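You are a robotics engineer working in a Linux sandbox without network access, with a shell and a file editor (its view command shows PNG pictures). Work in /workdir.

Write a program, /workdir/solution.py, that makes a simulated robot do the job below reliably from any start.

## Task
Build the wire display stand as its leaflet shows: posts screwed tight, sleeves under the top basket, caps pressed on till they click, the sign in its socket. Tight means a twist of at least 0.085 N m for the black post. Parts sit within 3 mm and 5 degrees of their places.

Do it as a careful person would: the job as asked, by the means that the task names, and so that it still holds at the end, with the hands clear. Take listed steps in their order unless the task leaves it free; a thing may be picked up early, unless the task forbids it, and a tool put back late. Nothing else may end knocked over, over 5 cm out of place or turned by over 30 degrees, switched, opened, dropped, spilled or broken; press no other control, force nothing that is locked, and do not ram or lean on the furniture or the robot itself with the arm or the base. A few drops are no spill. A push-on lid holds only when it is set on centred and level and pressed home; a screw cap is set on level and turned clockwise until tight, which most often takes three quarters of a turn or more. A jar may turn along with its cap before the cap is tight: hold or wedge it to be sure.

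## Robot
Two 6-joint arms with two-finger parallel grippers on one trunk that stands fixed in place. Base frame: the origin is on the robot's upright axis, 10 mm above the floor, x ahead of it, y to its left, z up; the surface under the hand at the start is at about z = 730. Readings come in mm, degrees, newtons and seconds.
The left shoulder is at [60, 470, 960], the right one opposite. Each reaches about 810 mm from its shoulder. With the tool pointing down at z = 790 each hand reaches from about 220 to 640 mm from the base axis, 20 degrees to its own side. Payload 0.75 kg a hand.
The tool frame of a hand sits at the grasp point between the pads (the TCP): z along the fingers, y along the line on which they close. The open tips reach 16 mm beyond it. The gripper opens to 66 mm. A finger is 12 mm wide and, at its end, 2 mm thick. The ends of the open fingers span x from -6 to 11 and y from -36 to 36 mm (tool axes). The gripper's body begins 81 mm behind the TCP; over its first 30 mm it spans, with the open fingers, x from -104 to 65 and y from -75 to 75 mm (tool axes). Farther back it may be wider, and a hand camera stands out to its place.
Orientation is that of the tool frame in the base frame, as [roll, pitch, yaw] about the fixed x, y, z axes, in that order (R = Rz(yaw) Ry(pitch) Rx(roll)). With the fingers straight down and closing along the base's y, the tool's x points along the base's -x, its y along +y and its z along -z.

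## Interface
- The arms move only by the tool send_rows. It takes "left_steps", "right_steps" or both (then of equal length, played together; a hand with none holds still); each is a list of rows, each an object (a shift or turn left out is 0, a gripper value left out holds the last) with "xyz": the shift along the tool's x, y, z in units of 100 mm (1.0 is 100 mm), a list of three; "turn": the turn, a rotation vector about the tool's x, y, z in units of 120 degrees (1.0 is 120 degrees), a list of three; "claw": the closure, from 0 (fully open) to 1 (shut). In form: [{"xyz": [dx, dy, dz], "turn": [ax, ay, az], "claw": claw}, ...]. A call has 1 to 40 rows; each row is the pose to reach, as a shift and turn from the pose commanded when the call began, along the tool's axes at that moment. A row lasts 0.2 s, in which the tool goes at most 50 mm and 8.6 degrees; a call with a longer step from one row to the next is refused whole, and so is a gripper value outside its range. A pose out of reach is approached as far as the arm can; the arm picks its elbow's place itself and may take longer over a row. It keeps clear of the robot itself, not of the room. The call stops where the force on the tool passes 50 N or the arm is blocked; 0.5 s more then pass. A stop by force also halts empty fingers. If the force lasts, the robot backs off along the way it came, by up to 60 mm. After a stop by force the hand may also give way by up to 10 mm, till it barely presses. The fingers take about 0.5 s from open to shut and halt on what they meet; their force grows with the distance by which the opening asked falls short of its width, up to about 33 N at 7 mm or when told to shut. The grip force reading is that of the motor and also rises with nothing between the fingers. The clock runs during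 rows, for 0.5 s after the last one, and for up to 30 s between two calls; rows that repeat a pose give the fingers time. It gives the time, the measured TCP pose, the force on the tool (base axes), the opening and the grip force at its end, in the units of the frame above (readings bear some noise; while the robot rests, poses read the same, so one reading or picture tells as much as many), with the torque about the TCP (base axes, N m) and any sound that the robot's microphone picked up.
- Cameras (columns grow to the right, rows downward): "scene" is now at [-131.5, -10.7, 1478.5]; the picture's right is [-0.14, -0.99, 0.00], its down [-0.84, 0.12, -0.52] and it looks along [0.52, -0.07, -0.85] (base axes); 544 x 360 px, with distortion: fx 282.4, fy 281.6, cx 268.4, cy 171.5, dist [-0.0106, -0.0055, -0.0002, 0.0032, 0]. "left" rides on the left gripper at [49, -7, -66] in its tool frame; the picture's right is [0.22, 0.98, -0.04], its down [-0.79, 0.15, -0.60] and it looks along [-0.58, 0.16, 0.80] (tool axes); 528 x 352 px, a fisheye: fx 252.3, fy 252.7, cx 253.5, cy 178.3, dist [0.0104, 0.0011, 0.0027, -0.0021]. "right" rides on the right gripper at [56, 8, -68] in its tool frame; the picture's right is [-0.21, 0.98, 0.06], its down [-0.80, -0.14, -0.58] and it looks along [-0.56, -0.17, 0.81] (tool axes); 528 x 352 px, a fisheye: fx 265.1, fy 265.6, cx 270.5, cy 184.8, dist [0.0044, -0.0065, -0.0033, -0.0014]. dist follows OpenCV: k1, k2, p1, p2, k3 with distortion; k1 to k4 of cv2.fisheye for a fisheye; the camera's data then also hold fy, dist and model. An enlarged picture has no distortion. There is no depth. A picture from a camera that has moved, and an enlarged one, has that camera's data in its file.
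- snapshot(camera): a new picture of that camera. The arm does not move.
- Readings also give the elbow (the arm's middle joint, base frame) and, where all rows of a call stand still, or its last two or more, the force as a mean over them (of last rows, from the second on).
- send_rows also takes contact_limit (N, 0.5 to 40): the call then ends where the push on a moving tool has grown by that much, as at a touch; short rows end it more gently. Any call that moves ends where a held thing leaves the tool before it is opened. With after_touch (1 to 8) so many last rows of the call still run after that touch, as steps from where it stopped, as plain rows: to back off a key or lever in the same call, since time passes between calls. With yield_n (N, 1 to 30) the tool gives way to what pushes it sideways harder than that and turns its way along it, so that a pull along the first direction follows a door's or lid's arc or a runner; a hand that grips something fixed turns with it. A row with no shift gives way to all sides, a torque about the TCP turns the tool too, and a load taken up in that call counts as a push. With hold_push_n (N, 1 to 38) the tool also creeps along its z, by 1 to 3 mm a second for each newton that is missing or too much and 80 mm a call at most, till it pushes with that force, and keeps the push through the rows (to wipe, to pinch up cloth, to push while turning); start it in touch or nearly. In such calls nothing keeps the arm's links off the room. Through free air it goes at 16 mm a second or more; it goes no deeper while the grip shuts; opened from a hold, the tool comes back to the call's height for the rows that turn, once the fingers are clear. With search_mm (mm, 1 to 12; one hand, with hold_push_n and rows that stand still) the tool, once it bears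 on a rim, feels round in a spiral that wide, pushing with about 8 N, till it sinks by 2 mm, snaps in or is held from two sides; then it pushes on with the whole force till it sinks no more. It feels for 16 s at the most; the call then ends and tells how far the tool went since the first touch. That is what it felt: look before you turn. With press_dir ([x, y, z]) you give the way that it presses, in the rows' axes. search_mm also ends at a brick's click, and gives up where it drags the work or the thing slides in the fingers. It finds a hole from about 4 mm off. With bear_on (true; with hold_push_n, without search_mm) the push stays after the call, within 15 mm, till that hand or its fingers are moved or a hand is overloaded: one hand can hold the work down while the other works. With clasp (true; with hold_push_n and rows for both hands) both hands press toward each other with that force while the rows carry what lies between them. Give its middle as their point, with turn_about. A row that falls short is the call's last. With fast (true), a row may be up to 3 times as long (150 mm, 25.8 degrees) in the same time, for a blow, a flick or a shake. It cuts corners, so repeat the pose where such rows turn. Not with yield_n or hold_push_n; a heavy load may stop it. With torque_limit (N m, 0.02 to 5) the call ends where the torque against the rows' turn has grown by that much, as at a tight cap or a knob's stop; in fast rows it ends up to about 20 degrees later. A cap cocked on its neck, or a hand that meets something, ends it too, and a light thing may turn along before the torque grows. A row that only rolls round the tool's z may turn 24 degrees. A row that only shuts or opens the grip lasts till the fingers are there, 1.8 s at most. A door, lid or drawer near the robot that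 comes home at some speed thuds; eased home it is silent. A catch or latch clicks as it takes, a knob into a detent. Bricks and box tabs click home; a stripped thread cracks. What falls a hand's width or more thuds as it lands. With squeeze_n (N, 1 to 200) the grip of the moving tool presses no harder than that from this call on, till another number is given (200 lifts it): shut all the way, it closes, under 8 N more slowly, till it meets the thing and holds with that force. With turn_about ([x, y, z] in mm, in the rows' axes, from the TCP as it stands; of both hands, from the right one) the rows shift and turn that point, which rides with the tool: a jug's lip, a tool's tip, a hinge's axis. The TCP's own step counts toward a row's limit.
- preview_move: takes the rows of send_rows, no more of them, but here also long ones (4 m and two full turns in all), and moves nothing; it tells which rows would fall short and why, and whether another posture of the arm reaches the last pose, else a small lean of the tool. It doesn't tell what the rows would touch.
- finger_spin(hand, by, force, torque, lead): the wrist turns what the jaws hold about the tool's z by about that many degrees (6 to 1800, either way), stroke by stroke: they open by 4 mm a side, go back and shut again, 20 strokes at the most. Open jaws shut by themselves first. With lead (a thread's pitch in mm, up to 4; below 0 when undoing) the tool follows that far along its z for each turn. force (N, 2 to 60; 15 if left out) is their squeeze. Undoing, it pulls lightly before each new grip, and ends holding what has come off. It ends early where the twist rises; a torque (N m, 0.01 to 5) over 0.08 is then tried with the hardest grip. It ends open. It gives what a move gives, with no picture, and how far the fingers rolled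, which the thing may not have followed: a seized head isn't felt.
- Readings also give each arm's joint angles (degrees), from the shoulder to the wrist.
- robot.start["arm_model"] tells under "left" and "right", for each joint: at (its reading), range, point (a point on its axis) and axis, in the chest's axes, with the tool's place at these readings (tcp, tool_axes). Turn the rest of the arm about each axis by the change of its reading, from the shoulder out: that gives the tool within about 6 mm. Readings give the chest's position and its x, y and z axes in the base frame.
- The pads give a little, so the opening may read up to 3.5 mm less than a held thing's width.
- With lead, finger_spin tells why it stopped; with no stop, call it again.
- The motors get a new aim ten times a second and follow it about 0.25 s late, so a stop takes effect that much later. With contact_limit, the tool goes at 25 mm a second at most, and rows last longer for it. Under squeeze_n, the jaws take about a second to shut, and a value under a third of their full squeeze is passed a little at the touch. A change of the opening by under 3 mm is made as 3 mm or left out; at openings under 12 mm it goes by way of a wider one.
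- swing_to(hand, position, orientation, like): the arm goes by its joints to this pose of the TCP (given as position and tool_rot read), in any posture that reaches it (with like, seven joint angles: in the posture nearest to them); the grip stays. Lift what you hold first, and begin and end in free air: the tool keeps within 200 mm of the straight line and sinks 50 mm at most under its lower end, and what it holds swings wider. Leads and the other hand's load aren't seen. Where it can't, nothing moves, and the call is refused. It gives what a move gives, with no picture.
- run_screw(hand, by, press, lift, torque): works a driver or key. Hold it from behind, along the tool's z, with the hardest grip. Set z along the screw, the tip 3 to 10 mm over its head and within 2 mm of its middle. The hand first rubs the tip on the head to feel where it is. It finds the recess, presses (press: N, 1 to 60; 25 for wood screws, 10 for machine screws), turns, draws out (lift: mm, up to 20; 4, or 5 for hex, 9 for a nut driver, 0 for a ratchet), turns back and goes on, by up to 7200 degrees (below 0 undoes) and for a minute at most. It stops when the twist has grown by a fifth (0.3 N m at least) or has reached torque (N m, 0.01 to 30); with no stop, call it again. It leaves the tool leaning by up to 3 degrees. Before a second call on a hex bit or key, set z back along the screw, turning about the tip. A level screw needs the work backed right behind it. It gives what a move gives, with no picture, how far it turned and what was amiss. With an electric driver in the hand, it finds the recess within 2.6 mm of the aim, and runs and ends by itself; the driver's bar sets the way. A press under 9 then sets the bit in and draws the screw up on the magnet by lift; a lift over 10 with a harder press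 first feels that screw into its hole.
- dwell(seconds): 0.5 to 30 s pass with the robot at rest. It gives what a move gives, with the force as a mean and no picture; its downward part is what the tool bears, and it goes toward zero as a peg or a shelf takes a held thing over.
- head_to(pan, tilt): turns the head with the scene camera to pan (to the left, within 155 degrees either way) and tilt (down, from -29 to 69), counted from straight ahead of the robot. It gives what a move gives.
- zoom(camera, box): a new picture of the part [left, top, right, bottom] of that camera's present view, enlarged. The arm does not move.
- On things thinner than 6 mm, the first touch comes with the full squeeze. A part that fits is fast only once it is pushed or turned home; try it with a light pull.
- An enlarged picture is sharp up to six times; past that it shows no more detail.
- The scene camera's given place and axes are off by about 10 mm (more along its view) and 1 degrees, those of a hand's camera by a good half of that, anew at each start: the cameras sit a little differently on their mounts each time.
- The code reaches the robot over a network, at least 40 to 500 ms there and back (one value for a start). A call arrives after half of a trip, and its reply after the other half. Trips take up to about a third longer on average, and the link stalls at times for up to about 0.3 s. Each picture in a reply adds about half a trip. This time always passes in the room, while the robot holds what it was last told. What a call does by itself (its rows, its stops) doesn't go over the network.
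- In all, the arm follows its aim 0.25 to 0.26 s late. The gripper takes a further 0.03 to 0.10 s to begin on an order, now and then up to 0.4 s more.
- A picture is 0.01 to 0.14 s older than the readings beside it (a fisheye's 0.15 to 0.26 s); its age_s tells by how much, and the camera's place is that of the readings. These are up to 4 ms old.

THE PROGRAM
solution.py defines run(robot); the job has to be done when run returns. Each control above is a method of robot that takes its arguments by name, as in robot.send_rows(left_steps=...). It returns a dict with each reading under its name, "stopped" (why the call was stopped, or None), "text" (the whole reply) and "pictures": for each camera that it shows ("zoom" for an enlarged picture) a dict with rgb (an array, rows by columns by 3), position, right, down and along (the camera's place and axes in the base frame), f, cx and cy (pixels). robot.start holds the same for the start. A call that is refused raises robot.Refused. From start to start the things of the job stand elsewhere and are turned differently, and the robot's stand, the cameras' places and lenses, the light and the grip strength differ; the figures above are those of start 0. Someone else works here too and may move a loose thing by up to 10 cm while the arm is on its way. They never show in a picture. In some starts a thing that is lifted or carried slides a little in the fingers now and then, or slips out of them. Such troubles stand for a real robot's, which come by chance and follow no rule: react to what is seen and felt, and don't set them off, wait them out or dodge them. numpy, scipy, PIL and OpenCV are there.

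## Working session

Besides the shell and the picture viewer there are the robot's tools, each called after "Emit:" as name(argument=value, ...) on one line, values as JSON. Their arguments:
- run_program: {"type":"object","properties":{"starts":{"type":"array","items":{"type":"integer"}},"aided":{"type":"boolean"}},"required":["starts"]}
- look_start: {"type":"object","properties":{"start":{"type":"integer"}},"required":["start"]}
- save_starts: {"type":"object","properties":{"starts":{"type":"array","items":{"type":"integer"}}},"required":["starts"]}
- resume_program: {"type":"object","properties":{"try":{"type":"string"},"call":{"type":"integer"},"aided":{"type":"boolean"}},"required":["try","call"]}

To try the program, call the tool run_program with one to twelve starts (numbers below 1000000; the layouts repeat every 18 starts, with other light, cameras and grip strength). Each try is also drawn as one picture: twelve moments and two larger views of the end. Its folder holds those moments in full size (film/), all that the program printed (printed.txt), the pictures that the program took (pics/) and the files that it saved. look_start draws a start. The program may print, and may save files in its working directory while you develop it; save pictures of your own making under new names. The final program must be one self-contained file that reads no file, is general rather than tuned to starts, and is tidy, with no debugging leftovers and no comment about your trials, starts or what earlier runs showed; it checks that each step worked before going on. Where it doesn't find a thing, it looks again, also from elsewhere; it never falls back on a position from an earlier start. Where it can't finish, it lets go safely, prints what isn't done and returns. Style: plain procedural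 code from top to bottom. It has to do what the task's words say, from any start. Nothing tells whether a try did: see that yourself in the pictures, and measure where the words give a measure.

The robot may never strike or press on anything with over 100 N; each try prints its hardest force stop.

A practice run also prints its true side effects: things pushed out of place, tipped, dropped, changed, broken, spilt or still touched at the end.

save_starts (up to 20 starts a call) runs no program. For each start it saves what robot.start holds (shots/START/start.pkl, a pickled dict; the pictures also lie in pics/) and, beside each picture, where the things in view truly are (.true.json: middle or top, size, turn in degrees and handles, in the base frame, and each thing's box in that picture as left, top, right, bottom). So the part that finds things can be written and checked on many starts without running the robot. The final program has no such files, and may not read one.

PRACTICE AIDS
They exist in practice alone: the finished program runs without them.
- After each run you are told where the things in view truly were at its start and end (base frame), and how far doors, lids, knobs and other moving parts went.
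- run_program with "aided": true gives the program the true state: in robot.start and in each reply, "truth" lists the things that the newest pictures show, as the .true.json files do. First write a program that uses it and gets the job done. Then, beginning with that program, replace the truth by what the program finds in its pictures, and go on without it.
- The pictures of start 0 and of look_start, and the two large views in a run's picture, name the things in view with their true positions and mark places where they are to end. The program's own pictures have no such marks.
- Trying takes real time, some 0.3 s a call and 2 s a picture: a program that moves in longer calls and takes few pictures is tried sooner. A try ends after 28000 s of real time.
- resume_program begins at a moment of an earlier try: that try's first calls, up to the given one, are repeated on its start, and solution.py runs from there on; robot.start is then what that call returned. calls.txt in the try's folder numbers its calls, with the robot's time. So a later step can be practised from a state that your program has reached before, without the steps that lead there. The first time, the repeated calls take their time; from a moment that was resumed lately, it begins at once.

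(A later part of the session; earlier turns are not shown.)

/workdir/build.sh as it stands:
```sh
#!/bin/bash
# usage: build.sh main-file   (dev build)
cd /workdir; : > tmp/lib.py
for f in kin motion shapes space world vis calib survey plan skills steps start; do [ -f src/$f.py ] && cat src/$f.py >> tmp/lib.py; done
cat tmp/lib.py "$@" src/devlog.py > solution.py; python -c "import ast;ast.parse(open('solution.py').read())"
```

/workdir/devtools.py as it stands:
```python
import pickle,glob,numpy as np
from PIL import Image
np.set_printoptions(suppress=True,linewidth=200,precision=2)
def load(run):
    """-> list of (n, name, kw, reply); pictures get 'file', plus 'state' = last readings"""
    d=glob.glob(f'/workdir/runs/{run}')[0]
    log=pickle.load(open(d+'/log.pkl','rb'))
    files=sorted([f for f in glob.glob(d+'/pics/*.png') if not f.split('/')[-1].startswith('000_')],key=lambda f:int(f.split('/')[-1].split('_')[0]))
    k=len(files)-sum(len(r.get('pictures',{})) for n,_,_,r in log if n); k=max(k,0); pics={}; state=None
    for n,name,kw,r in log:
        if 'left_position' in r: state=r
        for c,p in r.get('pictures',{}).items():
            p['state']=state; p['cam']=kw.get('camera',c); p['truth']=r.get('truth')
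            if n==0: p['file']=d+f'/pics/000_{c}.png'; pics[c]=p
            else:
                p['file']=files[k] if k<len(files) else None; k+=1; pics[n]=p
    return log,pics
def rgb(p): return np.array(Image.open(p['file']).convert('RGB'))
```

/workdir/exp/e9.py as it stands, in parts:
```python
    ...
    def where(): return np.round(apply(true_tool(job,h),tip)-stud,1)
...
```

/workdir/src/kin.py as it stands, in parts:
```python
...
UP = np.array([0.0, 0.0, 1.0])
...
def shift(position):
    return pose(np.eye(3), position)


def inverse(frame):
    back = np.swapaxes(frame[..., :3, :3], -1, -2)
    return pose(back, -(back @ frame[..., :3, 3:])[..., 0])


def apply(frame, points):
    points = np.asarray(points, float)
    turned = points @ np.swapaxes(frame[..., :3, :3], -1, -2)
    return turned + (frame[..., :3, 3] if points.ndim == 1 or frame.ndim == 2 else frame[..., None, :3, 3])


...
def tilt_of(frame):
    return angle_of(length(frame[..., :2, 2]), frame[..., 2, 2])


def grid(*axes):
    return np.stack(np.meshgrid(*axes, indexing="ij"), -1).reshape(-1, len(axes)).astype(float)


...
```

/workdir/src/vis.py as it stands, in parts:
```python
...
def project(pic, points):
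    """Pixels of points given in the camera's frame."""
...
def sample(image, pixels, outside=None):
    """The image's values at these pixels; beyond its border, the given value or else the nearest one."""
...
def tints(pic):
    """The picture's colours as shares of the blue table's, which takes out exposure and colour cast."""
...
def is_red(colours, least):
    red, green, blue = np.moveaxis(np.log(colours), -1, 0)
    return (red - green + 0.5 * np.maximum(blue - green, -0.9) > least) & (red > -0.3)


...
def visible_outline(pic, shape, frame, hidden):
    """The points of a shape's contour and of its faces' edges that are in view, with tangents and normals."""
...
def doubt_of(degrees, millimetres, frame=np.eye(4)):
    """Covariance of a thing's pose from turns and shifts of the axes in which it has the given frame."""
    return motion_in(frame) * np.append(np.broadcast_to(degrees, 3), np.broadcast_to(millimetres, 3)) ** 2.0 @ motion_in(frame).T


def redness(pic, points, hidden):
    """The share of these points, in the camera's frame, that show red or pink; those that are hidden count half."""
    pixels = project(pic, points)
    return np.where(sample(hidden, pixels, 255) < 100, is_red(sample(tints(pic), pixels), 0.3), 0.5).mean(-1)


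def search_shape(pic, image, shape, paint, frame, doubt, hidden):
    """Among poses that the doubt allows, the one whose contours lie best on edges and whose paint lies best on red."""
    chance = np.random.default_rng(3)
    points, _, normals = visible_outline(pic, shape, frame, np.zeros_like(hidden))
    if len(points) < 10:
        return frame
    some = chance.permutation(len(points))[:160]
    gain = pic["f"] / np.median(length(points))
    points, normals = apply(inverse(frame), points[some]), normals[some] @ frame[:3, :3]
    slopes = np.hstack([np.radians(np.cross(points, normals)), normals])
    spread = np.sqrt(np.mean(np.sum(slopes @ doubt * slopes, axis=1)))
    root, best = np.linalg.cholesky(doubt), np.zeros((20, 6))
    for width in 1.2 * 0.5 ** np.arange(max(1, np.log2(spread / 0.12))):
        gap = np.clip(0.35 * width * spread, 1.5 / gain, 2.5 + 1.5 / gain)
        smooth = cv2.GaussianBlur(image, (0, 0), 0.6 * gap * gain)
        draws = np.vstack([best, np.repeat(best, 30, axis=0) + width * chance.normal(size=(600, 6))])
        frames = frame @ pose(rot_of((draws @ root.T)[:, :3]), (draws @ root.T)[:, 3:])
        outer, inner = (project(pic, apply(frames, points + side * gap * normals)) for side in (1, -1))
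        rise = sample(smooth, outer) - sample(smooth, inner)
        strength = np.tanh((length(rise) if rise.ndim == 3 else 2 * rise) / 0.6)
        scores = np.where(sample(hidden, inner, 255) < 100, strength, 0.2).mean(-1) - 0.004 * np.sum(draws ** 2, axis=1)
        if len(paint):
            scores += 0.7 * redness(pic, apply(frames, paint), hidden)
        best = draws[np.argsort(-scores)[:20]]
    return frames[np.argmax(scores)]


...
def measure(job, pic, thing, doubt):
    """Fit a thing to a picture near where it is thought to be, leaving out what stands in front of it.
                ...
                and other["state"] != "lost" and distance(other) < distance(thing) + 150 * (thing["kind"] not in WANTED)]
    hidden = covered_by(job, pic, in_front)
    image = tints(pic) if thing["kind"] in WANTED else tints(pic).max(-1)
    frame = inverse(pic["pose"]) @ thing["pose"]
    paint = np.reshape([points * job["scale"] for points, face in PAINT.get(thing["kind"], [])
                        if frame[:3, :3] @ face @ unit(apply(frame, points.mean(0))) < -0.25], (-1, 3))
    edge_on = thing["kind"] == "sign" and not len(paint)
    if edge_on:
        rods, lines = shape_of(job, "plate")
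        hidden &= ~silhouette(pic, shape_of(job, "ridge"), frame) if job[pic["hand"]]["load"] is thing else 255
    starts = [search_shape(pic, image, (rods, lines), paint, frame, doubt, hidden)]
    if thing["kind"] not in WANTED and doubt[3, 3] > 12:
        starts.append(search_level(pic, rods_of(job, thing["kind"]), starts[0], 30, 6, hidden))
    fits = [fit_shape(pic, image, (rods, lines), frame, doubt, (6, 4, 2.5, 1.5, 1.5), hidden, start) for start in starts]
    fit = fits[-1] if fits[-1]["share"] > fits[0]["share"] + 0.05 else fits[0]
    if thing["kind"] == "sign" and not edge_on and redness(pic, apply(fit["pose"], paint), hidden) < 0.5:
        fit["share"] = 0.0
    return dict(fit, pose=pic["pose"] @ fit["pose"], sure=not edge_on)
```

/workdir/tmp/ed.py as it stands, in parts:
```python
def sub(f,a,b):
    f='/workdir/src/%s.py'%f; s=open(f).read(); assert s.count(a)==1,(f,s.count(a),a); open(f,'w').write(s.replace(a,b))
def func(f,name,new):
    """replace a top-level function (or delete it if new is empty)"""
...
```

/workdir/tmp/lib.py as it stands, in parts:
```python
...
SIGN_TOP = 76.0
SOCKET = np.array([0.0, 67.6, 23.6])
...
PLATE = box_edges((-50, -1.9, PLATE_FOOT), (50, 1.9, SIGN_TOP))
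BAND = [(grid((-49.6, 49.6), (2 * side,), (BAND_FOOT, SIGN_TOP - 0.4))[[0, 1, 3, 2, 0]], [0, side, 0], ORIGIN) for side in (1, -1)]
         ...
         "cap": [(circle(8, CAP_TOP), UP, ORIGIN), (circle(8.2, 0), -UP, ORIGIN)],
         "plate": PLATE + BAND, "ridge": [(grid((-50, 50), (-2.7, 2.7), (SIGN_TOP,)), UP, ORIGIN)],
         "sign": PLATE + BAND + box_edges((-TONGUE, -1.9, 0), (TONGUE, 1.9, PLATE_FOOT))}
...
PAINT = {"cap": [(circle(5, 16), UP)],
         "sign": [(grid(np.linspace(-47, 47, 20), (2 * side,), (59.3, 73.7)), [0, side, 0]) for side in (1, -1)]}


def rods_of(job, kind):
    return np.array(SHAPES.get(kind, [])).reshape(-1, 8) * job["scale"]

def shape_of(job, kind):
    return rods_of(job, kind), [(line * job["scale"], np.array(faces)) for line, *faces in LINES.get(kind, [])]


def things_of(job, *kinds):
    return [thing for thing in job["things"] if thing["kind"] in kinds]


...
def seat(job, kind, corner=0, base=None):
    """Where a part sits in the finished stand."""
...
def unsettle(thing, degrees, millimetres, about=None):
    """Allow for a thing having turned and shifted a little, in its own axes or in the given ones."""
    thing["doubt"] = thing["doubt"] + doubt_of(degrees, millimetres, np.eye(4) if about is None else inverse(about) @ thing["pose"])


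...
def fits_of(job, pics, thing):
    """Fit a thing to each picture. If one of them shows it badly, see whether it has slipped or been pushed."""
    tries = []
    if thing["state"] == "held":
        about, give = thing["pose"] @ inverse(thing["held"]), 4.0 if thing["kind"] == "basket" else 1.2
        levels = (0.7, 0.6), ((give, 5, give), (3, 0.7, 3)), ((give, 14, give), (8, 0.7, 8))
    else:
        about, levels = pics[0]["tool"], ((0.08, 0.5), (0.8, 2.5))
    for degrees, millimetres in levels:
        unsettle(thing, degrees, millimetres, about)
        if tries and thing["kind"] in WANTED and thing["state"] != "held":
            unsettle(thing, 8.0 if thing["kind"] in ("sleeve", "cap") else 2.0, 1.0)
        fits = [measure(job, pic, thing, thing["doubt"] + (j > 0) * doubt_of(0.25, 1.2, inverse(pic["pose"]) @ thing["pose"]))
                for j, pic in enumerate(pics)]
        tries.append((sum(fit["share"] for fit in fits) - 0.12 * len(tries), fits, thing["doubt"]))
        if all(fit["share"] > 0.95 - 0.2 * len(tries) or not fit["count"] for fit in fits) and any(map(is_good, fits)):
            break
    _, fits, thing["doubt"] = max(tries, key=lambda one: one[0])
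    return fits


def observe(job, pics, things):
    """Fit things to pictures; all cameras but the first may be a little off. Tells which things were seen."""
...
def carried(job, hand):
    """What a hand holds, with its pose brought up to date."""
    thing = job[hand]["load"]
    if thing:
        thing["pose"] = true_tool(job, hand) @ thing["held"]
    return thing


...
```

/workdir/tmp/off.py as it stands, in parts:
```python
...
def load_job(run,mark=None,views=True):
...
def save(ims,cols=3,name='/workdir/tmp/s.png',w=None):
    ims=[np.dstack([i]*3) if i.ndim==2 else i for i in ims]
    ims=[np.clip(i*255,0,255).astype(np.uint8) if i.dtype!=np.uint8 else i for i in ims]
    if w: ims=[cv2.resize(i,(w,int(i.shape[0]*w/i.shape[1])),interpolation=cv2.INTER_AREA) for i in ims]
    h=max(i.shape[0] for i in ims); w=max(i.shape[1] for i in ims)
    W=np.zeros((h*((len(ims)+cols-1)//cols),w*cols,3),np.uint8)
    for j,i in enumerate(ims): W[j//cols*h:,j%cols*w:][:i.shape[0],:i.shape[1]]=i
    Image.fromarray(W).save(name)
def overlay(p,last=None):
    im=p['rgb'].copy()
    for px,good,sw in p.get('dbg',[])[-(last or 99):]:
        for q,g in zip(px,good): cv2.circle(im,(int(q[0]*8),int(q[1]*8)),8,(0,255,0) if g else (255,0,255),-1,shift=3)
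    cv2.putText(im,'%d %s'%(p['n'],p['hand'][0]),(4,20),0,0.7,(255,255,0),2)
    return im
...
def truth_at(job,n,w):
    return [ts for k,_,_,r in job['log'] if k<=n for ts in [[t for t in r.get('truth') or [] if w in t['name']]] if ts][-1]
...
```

View /workdir/tmp/s.png

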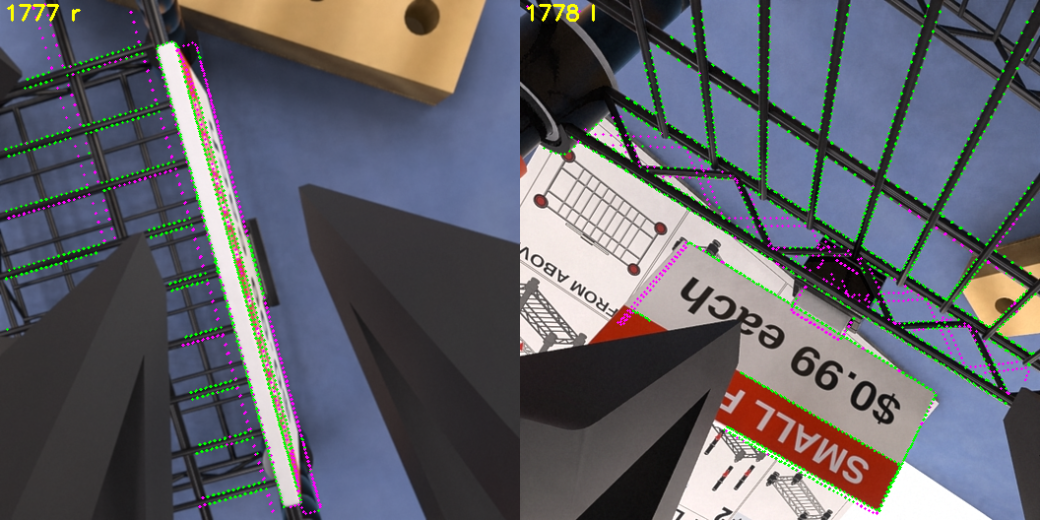

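```bash
cd /workdir && cat src/survey.py; sed -n 60,130p src/plan.py
```

```text
# ---------------------------------------------------------------- finding the parts

CELL = 3.0
PLAN = np.stack(np.meshgrid(np.arange(240, 870, CELL), np.arange(-620, 620, CELL), indexing="ij"), -1)
BLUE, GREY, RED, DARK = range(4)
BOARD_TOP = 4.0
HOLDER_TOP = 33.0


def colour_masks(pic):
    if "masks" not in pic:
        red, green, blue = np.moveaxis(np.log(tints(pic)), -1, 0)
        pic["masks"] = np.uint8(255) * np.stack([(np.abs(red - blue) < 0.13) & (np.abs(green) < 0.5),
                                 (red - blue > 0.16) & (red - blue < 0.58) & (green > -0.45),
                                 is_red(tints(pic), 0.4), green < -0.8], -1)
    return pic["masks"]


def plan_view(job, views, height, in_front=(), aslant=False):
    """For each cell of the plan at this height, the share of the views that show each colour there."""
    points = np.insert(PLAN, 2, job["table"] + height, axis=-1).astype(np.float32)
    total, weights = 0.0, 0.0
    for pic in views:
        pixels, sight = pixels_of(pic, points), pic["pose"][:3, 3] - points
        past_side_table = apply(inverse(job["corner"]), points + sight * (160 - height) / sight[..., 2:])[..., 1] > -20
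        weight = (sample(covered_by(job, pic, in_front), pixels, 255) == 0) * past_side_table * (300 / length(sight)) ** 2
        weight *= 2 * unit(sight)[..., 0] ** 2 if aslant else 1
        total, weights = total + sample(colour_masks(pic), pixels) * weight[..., None], weights + weight
    return (total / 255 / (weights[..., None] + 0.2)).astype(np.float32)


def on_plan(layer, points):
    return sample(layer.astype(np.float32), (points[..., 1::-1] - PLAN[0, 0, ::-1]) / CELL, 0)


def blurred(layer, radius):
    kernel = disc(radius / CELL).astype(np.float32)
    return cv2.filter2D(layer.astype(np.float32), -1, kernel / kernel.sum())


def patches(mask):
    labels, count = ndimage.label(mask)
    return sorted((labels == label + 1 for label in range(count)), key=np.sum, reverse=True)


def peaks(score, least, apart):
    """The places where a score is highest, best first."""
    found, score = [], score * (PLAN[..., 0] < 790)
    while score.max() > least and len(found) < 8:
        gaps = length(PLAN - PLAN[np.unravel_index(score.argmax(), score.shape)])
        weight = np.maximum(score - 0.7 * score.max(), 0) * (gaps < 10)
        found.append(np.tensordot(weight, PLAN, 2) / weight.sum())
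        PEAKS.append(round(float(score.max()), 2))  #dev
        score = score * (gaps > apart)
    return found
PEAKS = []  #dev


def map_table(job, views):
    """Find the blue top, and its corner at the front on the right."""
    blue = ndimage.binary_opening(plan_view(job, views, 0)[..., BLUE] > 0.4)
    cells = PLAN[blue & patches(ndimage.binary_dilation(blue, iterations=2))[0]]
    hull = cv2.convexHull(cells.astype(np.float32))[:, 0]
    turns = rot_z(np.arange(-10, 10.1, 0.25))[:, :2, :2]
    turn = turns[np.argmax(((hull - cells.mean(0)) @ turns).min(1) @ [2, 1])]
    job["corner"] = pose(rot_z(yaw_of(turn)), np.append(turn @ (hull @ turn).min(0), 0))


def inland(job):
    """How far each cell of the plan lies from the table's front and right edges."""
    return ((PLAN - job["corner"][:2, 3]) @ job["corner"][:2, :2]).min(-1)


def find_bars(job, layer, half, beside, least):
    """Frames on the table whose x axes run along narrow bars in a layer, with nothing at the given distances beside them."""
    cells, yaws = PLAN[layer > max(1.5 * least, np.sort(layer, axis=None)[-700])], np.arange(-180, 0, 3.0)
    if not len(cells):
        return []
    frames = pose(rot_z(yaws), np.insert(cells, 2, job["table"], axis=1)[:, None])
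    along, *aside = (on_plan(layer, apply(frames, grid(np.linspace(-half, half, 16), ys, (0,)) * job["scale"])).mean(-1)
                     for ys in ((-1.5, 1.5), -np.array(beside), beside))
    score = along - 1.5 * np.maximum(*aside)
    found = []
    while score.max() > least and len(found) < 5:
        PEAKS.append(round(float(score.max()), 2))  #dev
        found.append(frames[np.unravel_index(score.argmax(), score.shape)])
        score[length(cells - found[-1][:2, 3]) < 70] = 0
    return found


def find_signs(job, views):
    band = plan_view(job, views, BOARD_TOP + (BAND_FOOT + SIGN_TOP) / 2 * job["scale"], aslant=True)[..., RED]
    large = ndimage.binary_opening(plan_view(job, views, 10)[..., RED] > 0.3, disc(15 / CELL))
    band *= (inland(job) > -30) & (blurred(large, 60) < 0.01)
    return [shift(BOARD_TOP * UP) @ frame for frame in find_bars(job, band, 45, (14, 22), 0.1)]


def find_lying_posts(job, views):
    dark = blurred(plan_view(job, views, 10)[..., DARK], 4) * (inland(job) > 0)
    return [frame @ pose(rot_y(89.0), np.array([-POST_LENGTH / 2, 0, 8]) * job["scale"]) for frame in find_bars(job, dark, 72, (17, 24), 0.15)]


def find_posts(job, views):
    dark = [plan_view(job, views, BOARD_TOP + height * job["scale"])[..., DARK] for height in (RING_TOP, POST_LENGTH - 5)]
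    score = blurred(np.minimum(*dark), 4) - 0.7 * blurred(dark[1], 24) - blurred(plan_view(job, views, HOLDER_TOP)[..., BLUE], 18)
    return [shift([*place, job["table"] + BOARD_TOP]) for place in peaks(score * (inland(job) > 15), 0.25, 35)]


def find_small_parts(job, views, kind):
    colour, height = {"cap": (RED, 10), "sleeve": (GREY, 11)}[kind]
    layer = plan_view(job, views, height, in_state(things_of(job, "sign"), "loose"))
    blob = blurred(layer[..., colour], 10)
    ring = on_plan(blurred(layer[..., colour], 5), PLAN + circle(27, 0)[:24, None, None, :2])
    surround = 1.5 * ndimage.grey_opening(blob, footprint=disc(24 / CELL)) + np.minimum(ring[:12], ring[12:]).max(0) + ring.mean(0)
    score = blob - surround / 2 - blurred(layer[..., BLUE], 7)
    return [shift([*place, job["table"] + BOARD_TOP / 2]) for place in peaks(score * (inland(job) > -8), 0.22, 24)]


def likeness(job, views, thing):
    """How well a supposed thing's outline shows in the nearest pictures, and where they put it."""
    middle = outer_points(job, thing).mean(0)
    views = sorted(views, key=lambda pic: length(pic["pose"][:3, 3] - middle) + 4.0 * sample(pic["hidden"], pixels_of(pic, middle), 255))
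    fits = [measure(job, pic, thing, doubt_of(2, (3, 3, 1.5))) for pic in views[:5]]
    shares = np.array([fit["share"] * (fit["count"] > 8) for fit in fits])
    best = np.argsort(shares)[-3:]
    return shares[best].mean(), pose(thing["pose"][:3, :3], np.median([fits[i]["pose"][:3, 3] for i in best], axis=0))


def find_kind(job, views, kind, known, ruled_out):
    """Likeness and pose of the things of one kind that the views show, the surest first."""
    if kind in ("sleeve", "cap"):
        frames = find_small_parts(job, views, kind)
    else:
        frames = {"sign": find_signs, "post": find_posts}[kind](job, views)
    if kind == "post" and job["begun"]:
        frames += find_lying_posts(job, views)
    checked = [likeness(job, views, {"kind": kind, "pose": frame, "state": "loose"}) for frame in known + frames]
    note(job, "found", kind, PEAKS, np.array([one[0] for one in checked]))  #dev
    PEAKS.clear()  #dev
    found = [(0.0, frame) for frame in ruled_out]
    for rank in sorted(range(len(checked)), key=lambda rank: 0.03 * max(rank - len(known), -2) - checked[rank][0]):
        share, frame = checked[rank]
        if share > (0.15 if job["begun"] else 0.3) and all(length(frame[:2, 3] - other[:2, 3]) > 18 for _, other in found):
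            found.append((share, frame))
    return found[len(ruled_out):]


def map_fixtures(job, views):
    """Make obstacles of all else on the table: the posts' holder, the board with the sign's blocks, the leaflet.

    Once the work has begun, the known ones are only followed to where they may have been pushed.
    """
    taken = (plan_view(job, views, 0)[..., BLUE] < 0.08) & (inland(job) > 0)
    seen = []
    for patch in patches(ndimage.binary_opening(taken, disc(20 / CELL))):
        centre, size, yaw = cv2.minAreaRect(PLAN[patch].astype(np.float32))
        frame = pose(rot_z(yaw + 90 * (size[0] > size[1])), [*centre, job["table"]])
        riders = {thing["kind"]: thing for thing in in_state(job["things"], "loose") if on_plan(patch, thing["pose"][:3, 3]) > 0.5}
        top = HOLDER_TOP if "post" in riders else BOARD_TOP if "sign" in riders else 120 if centre[0] > 720 else 70
        seen.append({"pose": frame, "state": "loose", "boxes": [(np.eye(4), np.sort(size) / 2 + CELL * (top != HOLDER_TOP), top)]})
        if top == BOARD_TOP and not job["begun"]:
            job["board"] = seen[-1]
            job["board"]["boxes"].append((inverse(frame) @ riders["sign"]["pose"], (32, 11), 17))
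    if not job["begun"]:
        job["fixtures"] = seen
    for fixture in job["fixtures"]:
        for other in seen:
            gap = pose_gap(other["pose"], fixture["pose"])
            if 8 < length(gap[:2]) + abs(wrap(gap[5], 180)) < 140 and np.abs(other["boxes"][0][1] - fixture["boxes"][0][1]).max() < 11:
                fixture["pose"] = shift(gap[:3]) @ fixture["pose"] @ pose(rot_z(wrap(gap[5], 180)))
                note(job, "fixture moved", fixture["boxes"][0][1:], gap)  #dev


def look_over(job, places, cameras):
    """Take a whole picture of each place on the table, with the nearer hand and from a new side."""
    views = []
    for hand in ("right", "left"):
        park(job, OTHER[hand])
        set_grip(job, hand, FULL_OPENING)
        for place in places:
            if (place[1] > job["middle"]) == (hand == "left"):
                cameras.append(face(job, hand, np.append(place, job["table"]), avoid=cameras[len(views)::len(places)]))
                views.append(take_picture(job, hand))
    return views


def places_to_see(job):
    edge, middle = job["corner"][1, 3], job["middle"]
    return np.vstack([grid((350, 520, 680), (edge + 60, edge + 200)), grid((420, 600), (middle + 150, middle + 260))])


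def read_views(job, views, ruled_out):
    """Give the loose and the lost parts the places at which the views show them."""
    for kind in WANTED:
        parts = in_state(things_of(job, kind), "loose", "lost")
        known = [part["pose"] for part in in_state(parts, "loose")]
        built_in = [part["pose"] for part in in_state(things_of(job, kind), "placed", "seated", "fitted")]
        for part in parts:
            part["state"] = "lost"
        for part, (share, frame) in zip(parts, find_kind(job, views, kind, known, built_in + ruled_out.get(kind, [])) if parts else ()):
            part.update(pose=frame, state="loose", doubt=doubt_of(0.3, 1.0), likeness=share)
    map_fixtures(job, views)


def survey(job):
    """Find all the parts, and the side of the basket on which its socket sits."""
    job["middle"] = job["base"]["pose"][1, 3]
    views, cameras = [locate_camera(job, pic) for pic in job["views"]], []
    map_table(job, views)
    places = places_to_see(job)
    for _ in range(3):
        views += look_over(job, places, cameras)
        map_table(job, views)
        read_views(job, views, {})
        if not in_state(job["things"], "lost") and any(fixture is job.get("board") for fixture in job["fixtures"]):
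            break
    else:
        raise Trouble("not all the parts are to be seen")
    sides = job["basket"]["pose"] @ pose(rot_z(np.array([0.0, 180.0])))
    dark = blurred(plan_view(job, views, 20)[..., DARK], 4)
    darkness = on_plan(dark, apply(sides, (SOCKET + grid((-8, 0, 8), (2,), (0,))) * job["scale"])).mean(-1)
    note(job, "socket", darkness)  #dev
    job["basket"]["pose"] = sides[np.argmax(darkness)]
    job.update(surveyed=True, begun=True, views=[])


def twins_of(kind, step=5):
    """The turns that leave a thing as it was."""
    return pose(rot_z(np.arange(0, 360, step if kind in ROUND else 180 if kind == "sign" else 360)))


def posture_cost(q):
    """How badly a posture suits fine work: a low shoulder, a stretched elbow, a straight wrist, a rolled forearm or hand."""
    return (np.maximum(q[..., 1] - 60, 0) ** 2 / 60 + np.maximum(45 - q[..., 2], 0) ** 2 / 300
            + np.maximum(30 - np.abs(q[..., 4]), 0) ** 2 / 150 + (q[..., 3] / 55) ** 2 + (q[..., 5] / 170) ** 2)


def stance_costs(job, hand, kind, frames, holds, lift, prisms, least_gap=2.5):
    """Cost of taking or leaving a thing at these poses in these holds; infinite where the arm cannot get there and up again."""
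    tools = frames @ inverse(holds)
    costs = np.full(tools.shape[:-2], np.inf)
    tilt = 180 - tilt_of(tools)
    good = (tilt < 62) & (length(apply(tools, -HAND_LENGTH * UP) - SHOULDER[hand]) < length(UPPER_ARM) + FOREARM)
    q = joints_for(hand, np.stack([tools[good], shift(lift * UP) @ tools[good]], 1))
    reached = (np.ptp(q, axis=1).max(-1, initial=0) < 50) & (q[:, 0, 1] - job[hand]["errors"][1] < JOINT_HIGH[1] + 1)
    good[good], q = reached, q[reached]
    balls = arm_balls(hand, q, hand_balls(job, hand, OPENING[kind]))
    gap = ball_gaps(balls, [one for one in prisms if one[-1] > job["table"] + BOARD_TOP + 1]).min((1, 2), initial=100)
    over_table = (balls[:, 0, :, 2] - balls[:, 0, :, 3] + np.where(balls[:, 0, :, 3] < 8, 100, -2)) - job["table"]
    gap = np.minimum(gap, over_table.min(-1, initial=100)) - least_gap
    spare = SHOULDER_STRENGTH - gravity_torques(hand, q[:, 0], WEIGHT[kind], np.broadcast_to(holds, tools.shape)[good][:, :3, 3])[:, 1]
    strain = 3 * np.maximum(1 - spare, 0) ** 2
    sight = np.insert(np.linspace(job[hand]["mount"][:3, 3], pads_of(kind), 10)[1:7], 3, 7.0, axis=1)
    strain += 1.5 * (ball_gaps(placed_balls(tools[good], sight), prisms).min(-1, initial=100) < 0)
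    costs[good] = np.where(gap > 0, posture_cost(q).max(-1, initial=0) + strain + 60 / (np.abs(gap) + 4) ** 2, np.inf)
    return costs + (tilt / 45) ** 2 + (tilt / 48) ** 4


def lift_of(job, kind, frames):
    """How far a thing has to go straight up from these poses to be free."""
    height = np.min(frames[..., 2, 3]) - job["table"]
    if kind == "basket" and height > 25 and np.min(length(frames[..., :2, 3] - job["work"][:2, 3])) < 60:
        return (STUD_FOOT + POST_LENGTH) * job["scale"] + LOOK_GAP - height
    return ENTRY[kind] + LOOK_GAP if height > 45 else LIFT[kind]


def hold_costs(job, hand, kind, frames, prisms, step=5):
    """For each twin of a thing at these poses and each hold on it, the cost of taking or leaving it there."""
    holds, awkward = holds_of(job, kind)
    if kind in ROUND and np.min(frames[..., 2, 3]) > job["table"] + 45:
        awkward = np.maximum(holds[:, 0, 2] + 0.25, 0) ** 2 * 6
    twins = frames[..., None, None, :, :] @ twins_of(kind, step)[:, None]
    return stance_costs(job, hand, kind, twins, holds, lift_of(job, kind, frames), prisms) + awkward


def least_costs(job, kind, frames, prisms, step=5):
    """For each hand and each hold, the least cost of taking or leaving a thing at these poses."""
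    return np.array([hold_costs(job, hand, kind, frames, prisms, step).min(-2) for hand in HANDS])


def seat_costs(job, kind, corner=None):
    return least_costs(job, kind, seat(job, kind, corner or 0), later_obstacles(job, kind, (), corner))


def plan_passing(job, kind, giver, holds, onward, prisms):
    """For each of the giver's holds, the cost of handing a thing over in the air, and both tools' poses."""
    taker = OTHER[giver]
    onward = onward[HANDS.index(taker)]
    x, y, z, yaw = grid((270, 340, 410), (-80, 0, 80), (130, 240, 310), np.arange(0, 360, 15)).T
    frames = pose(rot_z(yaw), np.stack([x, y, z + job["table"]], -1))
    frames = frames[ball_gaps(placed_balls(frames, thing_balls(job, kind)), prisms).min(-1) > 25]
    giving = stance_costs(job, giver, kind, frames[:, None], holds, LIFT[kind], prisms, 15.0)
    givers = placed_balls(inverse(holds), hand_balls(job, giver, OPENING[kind]))[:, :, None]
    best = [(np.inf, None, None)] * len(holds)
    for hold in np.flatnonzero(np.isfinite(onward))[::2]:
```

```bash
cd /workdir/tmp && cat > e1.py <<'E'
from ed import *
func('vis','redness','''def paint_share(pic, points, colour, hidden):
    """The share of these points, in the camera's frame, that show white, or red or pink; those that are hidden count half."""
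    pixels = project(pic, points)
    colours = sample(tints(pic), pixels)
    shown = is_red(colours, 0.3) if colour == "red" else np.clip(colours[..., 1] - 0.9, 0, 1)
    return np.where(sample(hidden, pixels, 255) < 100, shown, 0.5).mean(-1)
''')
sub('vis','def search_shape(pic, image, shape, paint, frame, doubt, hidden):','def search_shape(pic, image, shape, paint, colour, frame, doubt, hidden):')
sub('vis','whose paint lies best on red.','whose paint best on its colour.')
sub('vis','0.7 * redness(pic, apply(frames, paint), hidden)','0.7 * paint_share(pic, apply(frames, paint), colour, hidden)')
sub('vis','''        rods, lines = shape_of(job, "plate")
''','''        (rods, lines), paint = shape_of(job, "plate"), WHITE_EDGE * job["scale"]
''')
sub('vis','(rods, lines), paint, frame, doubt, hidden)]','(rods, lines), paint, "white" if edge_on else "red", frame, doubt, hidden)]')
sub('vis','redness(pic, apply(fit["pose"], paint), hidden) < 0.5','paint_share(pic, apply(fit["pose"], paint), "red", hidden) < 0.5')
sub('shapes','''for side in (1, -1)]}


def rods_of''','''for side in (1, -1)]}
WHITE_EDGE = grid(np.linspace(-47, 47, 20), (-1.1, 1.1), (SIGN_TOP,))


def rods_of''')
E
cat ed.py; python e1.py; cd ..; ./build.sh; cd tmp; cat > r3.py <<'E'
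from off import *
ims=[]
for d in sorted(glob.glob('../runs/04[34]_start*')):
    run=d.split('/')[-1]
    try: job=load_job(run,'on-sign0',False)
    except KeyError: continue
    job['verbose']=0
    s=things_of(job,'sign')[0]; b=job['basket']; b0=b['pose'].copy()
    for n in [int(l.split()[0]) for l in open(d+'/notes.txt') if ' placed sign' in l]:
        pics=[job['pic'](k) for k in (n-1,n)]
        for p in pics: p['dbg']=[]
        s['pose']=seat(job,'sign'); s['doubt']=doubt_of((3.5,1,1),(1,0.5,1.5),shift(-9*UP))
        unsettle(b,(0.1,0.1,0.5),(1.5,1.5,0.5))
        seen=observe(job,pics,[s,b])
        fr=inverse(seat(job,'sign'))@s['pose']
        T=truth_at(job,n,'price sign')[0]
        print(run,n,seen,'foot',fr[:3,3],'top',apply(fr,UP*73)[:2],'lean %.1f'%tilt_of(fr),T['tilt'])
        ims.append(overlay(pics[0]))
save(ims,6,w=250)
E
python r3.py
```

```text
def sub(f,a,b):
    f='/workdir/src/%s.py'%f; s=open(f).read(); assert s.count(a)==1,(f,s.count(a),a); open(f,'w').write(s.replace(a,b))
def func(f,name,new):
    """replace a top-level function (or delete it if new is empty)"""
    import re
    f='/workdir/src/%s.py'%f; s=open(f).read(); m=re.search(r'^def %s\(.*?(?=^\S|\Z)'%name,s[0:],re.S|re.M)
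    a=s.index('def %s('%name); m=re.search(r'^[^\s]',s[a+4:],re.M) ; 
    rest=s[a:].split('\n'); k=1
    while k<len(rest) and (rest[k]=='' or rest[k][0] in ' \t'): k+=1
    tail='\n'.join(rest[k:]); new=new.strip('\n')
    open(f,'w').write((s[:a]+(new+'\n\n\n' if new else '')+tail).rstrip('\n')+'\n')
043_start100 1296 [ True  True] foot [ 0.38 -0.17  0.46] top [ 0.53 -0.78] lean 0.5 0
043_start101 1264 [ True  True] foot [-0.51 -0.24  0.14] top [-0.49 -0.02] lean 0.2 0
043_start92 1415 [ True  True] foot [0.5  1.12 0.48] top [0.52 0.66] lean 0.4 0
043_start93 1467 [ True  True] foot [-0.35  1.63 -0.16] top [-0.38 -0.76] lean 1.9 0
043_start94 1308 [ True  True] foot [-0.26  0.91  0.11] top [-0.3   0.94] lean 0.0 0
043_start95 1318 [ True  True] foot [-0.54  0.77  0.24] top [-0.49  0.59] lean 0.1 0
044_start102 1386 [ True  True] foot [-0.23  0.65  0.28] top [-0.17  0.49] lean 0.1 0
044_start103 1251 [ True  True] foot [-0.34 -0.08  0.27] top [-0.27 -0.12] lean 0.1 0
044_start104 1318 [ True  True] foot [ 0.31  0.   -0.08] top [0.33 0.1 ] lean 0.1 0
044_start107 1250 [ True  True] foot [ 0.06 -0.33  0.58] top [ 0.12 -0.78] lean 0.4 0
044_start109 1400 [ True  True] foot [0.37 0.23 0.15] top [ 0.45 -0.52] lean 0.6 0
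044_start114 1290 [ True  True] foot [-0.51 -0.6   0.57] top [-0.4   5.33] lean 4.7 5
044_start114 1465 [ True  True] foot [-0.1   3.43 -1.25] top [-0.17 -1.5 ] lean 3.9 3
044_start114 1535 [ True  True] foot [ 0.77 -1.92  1.02] top [0.64 0.92] lean 2.2 0
044_start115 1440 [ True  True] foot [-0.23 -0.    0.57] top [-0.22 -0.32] lean 0.2 0
044_start116 1778 [ True  True] foot [ 0.7   0.53 -0.7 ] top [ 0.41 -2.09] lean 2.1 5
044_start117 1262 [ True  True] foot [-0.71 -0.09  0.34] top [-0.73 -0.23] lean 0.1 0
```

View /workdir/tmp/s.png

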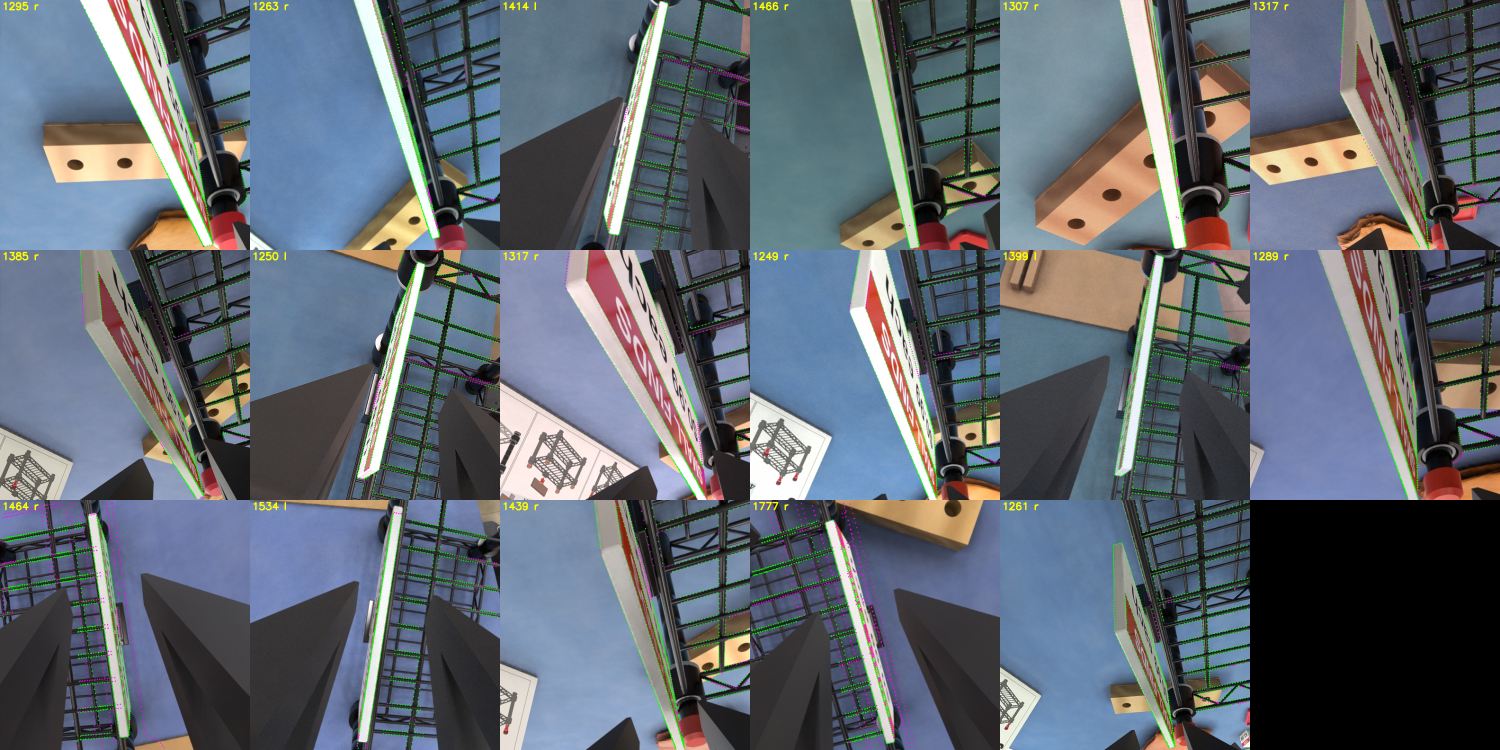

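```bash
cd /workdir/tmp && sed -e "s/04\[34\]_start\*/044_start11[46]/" -e "s/job\['verbose'\]=0/job['verbose']=1/" -e "s/save(ims,6,w=250)/save(ims[1:],3,w=500)/" r3.py > r4.py && python r4.py
```

```text
  fit 1289 sign 0.97 492 [-4.82  0.48  0.45] [-2.11 -1.22 -0.74]
  fit 1289 basket 0.81 228 [0.09 0.   0.3 ] [-0.08 -0.42  0.2 ]
  fit 1290 sign 0.76 252 [-3.3   0.01  0.22] [-0.59  0.45  1.67]
  fit 1290 basket 0.88 684 [0.16 0.05 0.45] [ 0.24 -0.31  1.22]
044_start114 1290 [ True  True] foot [-0.51 -0.6   0.57] top [-0.4   5.33] lean 4.7 5
  fit 1464 sign 0.95 370 [ 3.84 -0.3  -0.01] [-1.34  1.38  0.64]
  fit 1464 basket 0.71 321 [ 0.03 -0.04  0.01] [-1.1  -2.33  1.3 ]
  fit 1465 sign 0.80 287 [4.19 0.03 0.07] [-1.    2.39  1.93]
  fit 1465 basket 0.85 693 [0.17 0.04 0.19] [-0.25  0.83  1.44]
044_start114 1465 [ True  True] foot [-0.1   3.43 -1.25] top [-0.17 -1.5 ] lean 3.9 3
  fit 1534 sign 0.95 387 [-2.35 -0.09 -0.46] [-0.15  0.56  0.14]
  fit 1534 basket 0.89 383 [ 0.05 -0.03 -0.39] [1.38 3.69 0.6 ]
  fit 1535 sign 0.86 306 [0.21 0.18 0.  ] [ 1.09  2.71 -0.49]
  fit 1535 basket 0.79 600 [ 0.36 -0.14 -0.32] [ 1.21  1.52 -0.72]
044_start114 1535 [ True  True] foot [ 0.77 -1.92  1.02] top [0.64 0.92] lean 2.2 0
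  fit 1777 sign 0.76 302 [ 1.73 -0.26 -0.3 ] [ 0.23  0.23 -1.27]
  fit 1777 basket 0.67 297 [ 0.03 -0.11 -0.19] [-0.11 -0.42 -0.89]
  fit 1778 sign 0.77 228 [ 5.02 -0.11 -0.8 ] [2.   5.22 0.55]
  fit 1778 basket 0.89 735 [0.19 0.03 0.11] [1.57 3.68 0.16]
044_start116 1778 [ True  True] foot [ 0.7   0.53 -0.7 ] top [ 0.41 -2.09] lean 2.1 5
```

View /workdir/tmp/s.png

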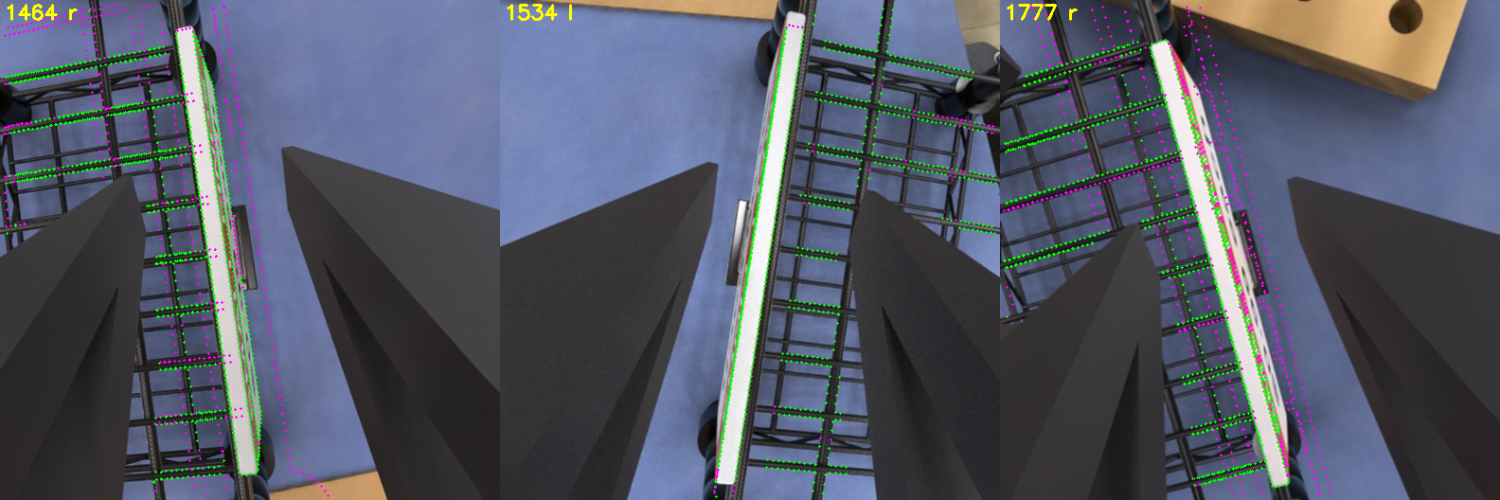

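```bash
cd /workdir/tmp && cat > r5.py <<'E'
from off import *
import re
for run in sys.argv[1:]:
    d=glob.glob('../runs/'+run)[0]
    job=load_job(run,'has-sign0',False); n0=job['n']; job['verbose']=0
    j2=load_job(run,'on-sign0',False)
    s=things_of(job,'sign')[0]; b=job['basket']
    ks=sorted({int(m.group(1)) for l in open(d+'/notes.txt') for m in [re.search(r'fit (\d+) basket',l)] if m and int(m.group(1))>n0})
    o=[]
    for k in ks:
        p=job['pic'](k)
        if not job[p['hand']]['load']: continue
        s['pose']=p['tool']@s['held'] if p['width']<10 else things_of(j2,'sign')[0]['pose']
        f=measure(job,p,b,doubt_of((0.2,0.2,0.6),(1.7,1.7,0.8)))
        o.append('%.1f(%d)'%(apply(inverse(b['pose'])@f['pose'],SOCKET)[1],f['share']*100))
    print(run,*o[:4],'...',*o[4:][-14:])
E
python r5.py 044_start116 044_start114 043_start93 044_start107 044_start109; python - <<'E'
from ed import *
sub('vis','''    points, _, normals = visible_outline(pic, shape, frame, np.zeros_like(hidden))
''','''    points, _, normals = visible_outline(pic, shape, frame, hidden if image.ndim == 2 else np.zeros_like(hidden))
''')
E
cd ..; ./build.sh; cd tmp; python r5.py 044_start116 044_start114 043_start93 044_start107 044_start109
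```

```text
044_start116 66.5(93) 66.6(91) 66.9(88) 67.3(90) ... 68.1(85) 67.9(83) 68.1(86) 68.0(85) 68.1(85) 68.3(80) 67.5(77) 66.5(92) 66.3(88) 66.1(86) 66.4(88) 66.4(85) 66.4(82) 66.7(84)
044_start114 68.7(74) 70.2(65) 68.2(67) 68.2(65) ... 68.8(89)
043_start93 68.3(87) 68.9(84) 68.6(83) 68.4(82) ... 68.5(81)
044_start107 67.1(80) 67.0(83) 67.2(80) 66.5(83) ... 66.7(83)
044_start109 68.1(66) 68.1(68) 68.1(68) 68.0(69) ... 68.0(70) 68.0(70)
044_start116 66.5(93) 66.6(91) 66.9(88) 67.3(90) ... 68.1(85) 67.9(83) 68.1(86) 68.0(85) 68.1(85) 68.3(81) 67.5(78) 66.5(92) 66.3(88) 66.1(86) 66.4(88) 66.4(85) 66.4(82) 66.7(84)
044_start114 68.7(74) 68.2(70) 68.2(67) 68.2(65) ... 68.8(89)
043_start93 68.3(87) 68.9(84) 68.6(82) 68.4(82) ... 68.5(81)
044_start107 67.1(80) 67.0(83) 67.2(80) 66.5(83) ... 66.7(83)
044_start109 68.1(66) 68.1(68) 68.1(68) 68.0(69) ... 68.0(70) 68.0(70)
```

```bash
cd /workdir/tmp && cat > r6.py <<'E'
from off import *
for d in sorted(glob.glob('../runs/04[34]_start*')):
    run=d.split('/')[-1]
    try: job=load_job(run,'on-sign0',False)
    except KeyError: continue
    s=things_of(job,'sign')[0]; h=s['held']
    n=sum(' probe sign' in l for l in open(d+'/notes.txt'))
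    print(run,'probes',n,'lean %.1f yaw %.1f  foot y %.1f top y %.1f'%(np.degrees(h[1,2]),np.degrees(h[1,0]),h[1,3],apply(h,73*UP)[1]))
E
python r6.py
```

```text
043_start100 probes 1 lean -0.3 yaw 0.7  foot y -1.1 top y -1.5
043_start101 probes 1 lean 0.0 yaw 0.1  foot y -1.6 top y -1.6
043_start92 probes 1 lean 0.6 yaw -0.0  foot y -0.9 top y -0.1
043_start93 probes 1 lean 0.2 yaw -0.4  foot y -0.5 top y -0.2
043_start94 probes 2 lean -0.1 yaw 0.4  foot y -1.3 top y -1.3
043_start95 probes 1 lean 0.3 yaw 0.4  foot y 0.5 top y 1.0
044_start102 probes 1 lean 0.4 yaw -0.5  foot y 0.3 top y 0.8
044_start103 probes 1 lean -0.9 yaw -0.6  foot y -3.2 top y -4.3
044_start104 probes 1 lean -0.4 yaw -0.1  foot y -2.6 top y -3.1
044_start107 probes 1 lean 0.2 yaw 0.3  foot y -1.0 top y -0.7
044_start109 probes 1 lean 0.4 yaw 0.2  foot y -0.9 top y -0.5
044_start114 probes 10 lean 0.1 yaw -0.3  foot y 1.1 top y 1.3
044_start115 probes 1 lean 0.7 yaw -0.0  foot y -0.2 top y 0.8
044_start116 probes 22 lean 3.2 yaw -0.4  foot y 1.4 top y 5.5
044_start117 probes 1 lean 0.8 yaw -0.2  foot y -0.8 top y 0.2
```

```bash
cd /workdir/tmp && cat > r7.py <<'E'
from off import *
import re
for run in sys.argv[1:]:
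    d=glob.glob('../runs/'+run)[0]
    job=load_job(run,'has-sign0',False); n0=job['n']; job['verbose']=0
    s=things_of(job,'sign')[0]; b=job['basket']
    groups={}
    for l in open(d+'/notes.txt'):
        m=re.search(r'^(\d+) +fit (\d+) (\w+)',l)
        if m and int(m.group(2))>n0: g=groups.setdefault(int(m.group(1)),(set(),set())); g[0].add(int(m.group(2))); g[1].add(m.group(3))
    o=[]
    for n,(ks,kinds) in groups.items():
        pics=[job['pic'](k) for k in sorted(ks)]
        if 'sign' not in kinds or not job[pics[0]['hand']]['load'] or pics[0]['width']>10: continue
        for p in pics: job[p['hand']].update({k:p[k] for k in ('q','way','gravity','width')})
        carried(job,pics[0]['hand'])
        seen=observe(job,pics,[s]+[b]*('basket' in kinds)); h=s['held']
        o.append('%.1f/%.1f%s'%(np.degrees(h[1,2]),h[1,3],'' if seen.all() else '?'))
    print(run,*o[:8],'...',*o[8::5])
E
R="044_start116 044_start114 043_start93 044_start107 044_start109 044_start103 043_start94 043_start101"; python r7.py $R; python - <<'E'
from ed import *
sub('shapes','''"plate": PLATE + BAND, "ridge"''','''"plate": [edge for edge in PLATE if edge[0][:, 2].max() == SIGN_TOP],
         "ridge"''')
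sub('skills','''        about, give = thing["pose"] @ inverse(thing["held"]), 4.0 if thing["kind"] == "basket" else 1.2
        levels = (0.7, 0.6), ((give, 5, give), (3, 0.7, 3)), ((give, 14, give), (8, 0.7, 8))''',
'''        about = thing["pose"] @ inverse(thing["held"])
        sway, give = {"basket": (0.7, 4.0), "sign": (0.1, 0.3)}.get(thing["kind"], (0.7, 1.2))
        levels = ((sway, 0.7, sway), 0.6), ((give, 5, give), (3, 0.7, 3)), ((give, 14, give), (8, 0.7, 8))''')
E
cd ..; ./build.sh; cd tmp; echo; python r7.py $R
```

```text
044_start116 3.1/-4.2? 3.1/-4.1 3.1/-4.0 3.1/-3.8 3.1/-3.9 3.1/-4.0 3.2/-4.0 3.1/-3.9 ... 3.1/-3.9 3.1/-3.9 3.1/-3.8 3.1/-4.0 3.2/-4.0 3.1/-3.8 3.1/-4.0 3.1/-3.9 3.1/-3.8
044_start114 0.4/-0.3? 0.2/-0.1 0.2/-0.1 0.2/-0.1 0.1/0.0 ...
043_start93 0.0/0.5? 0.3/0.3 0.3/0.3 0.3/0.3 0.3/0.3 ...
044_start107 -0.7/0.8? -0.3/0.6 -0.3/0.5 -0.3/0.4 -0.3/0.3 ...
044_start109 ...
044_start103 ...
043_start94 -0.5/0.6? -0.4/0.5 -0.3/0.5 -0.3/0.5 -0.3/0.4 -0.3/0.4 -0.3/0.4 ...
043_start101 -0.4/0.2? -0.2/-0.0 -0.2/-0.0 -0.2/0.0 -0.1/-0.1 ...

044_start116 -0.3/0.3? -0.1/0.1 -0.1/0.1 -0.2/0.3 -0.2/0.3 -0.2/0.3 -0.2/0.3 -0.2/0.3 ... -0.2/0.3 -0.2/0.3 -0.2/0.3 -0.2/0.3 -0.3/0.4 -0.3/0.4 -0.3/0.4 -0.3/0.4 -0.3/0.4
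044_start114 0.3/-0.2? 0.3/-0.3 0.2/-0.2 0.2/-0.3 0.2/-0.2 ...
043_start93 0.2/0.1? 0.3/0.0 0.3/0.0 0.4/0.0 0.3/0.0 ...
044_start107 -0.1/0.1? 0.0/0.6 0.0/0.6 0.0/0.4 0.0/0.3 ...
044_start109 ...
044_start103 ...
043_start94 -0.3/0.3? -0.2/0.3 -0.2/0.3 -0.1/0.3 -0.1/0.3 -0.1/0.3 -0.1/0.2 ...
043_start101 -0.0/-0.2? -0.0/-0.2 -0.0/-0.3 0.0/-0.3 0.1/-0.4 ...
```

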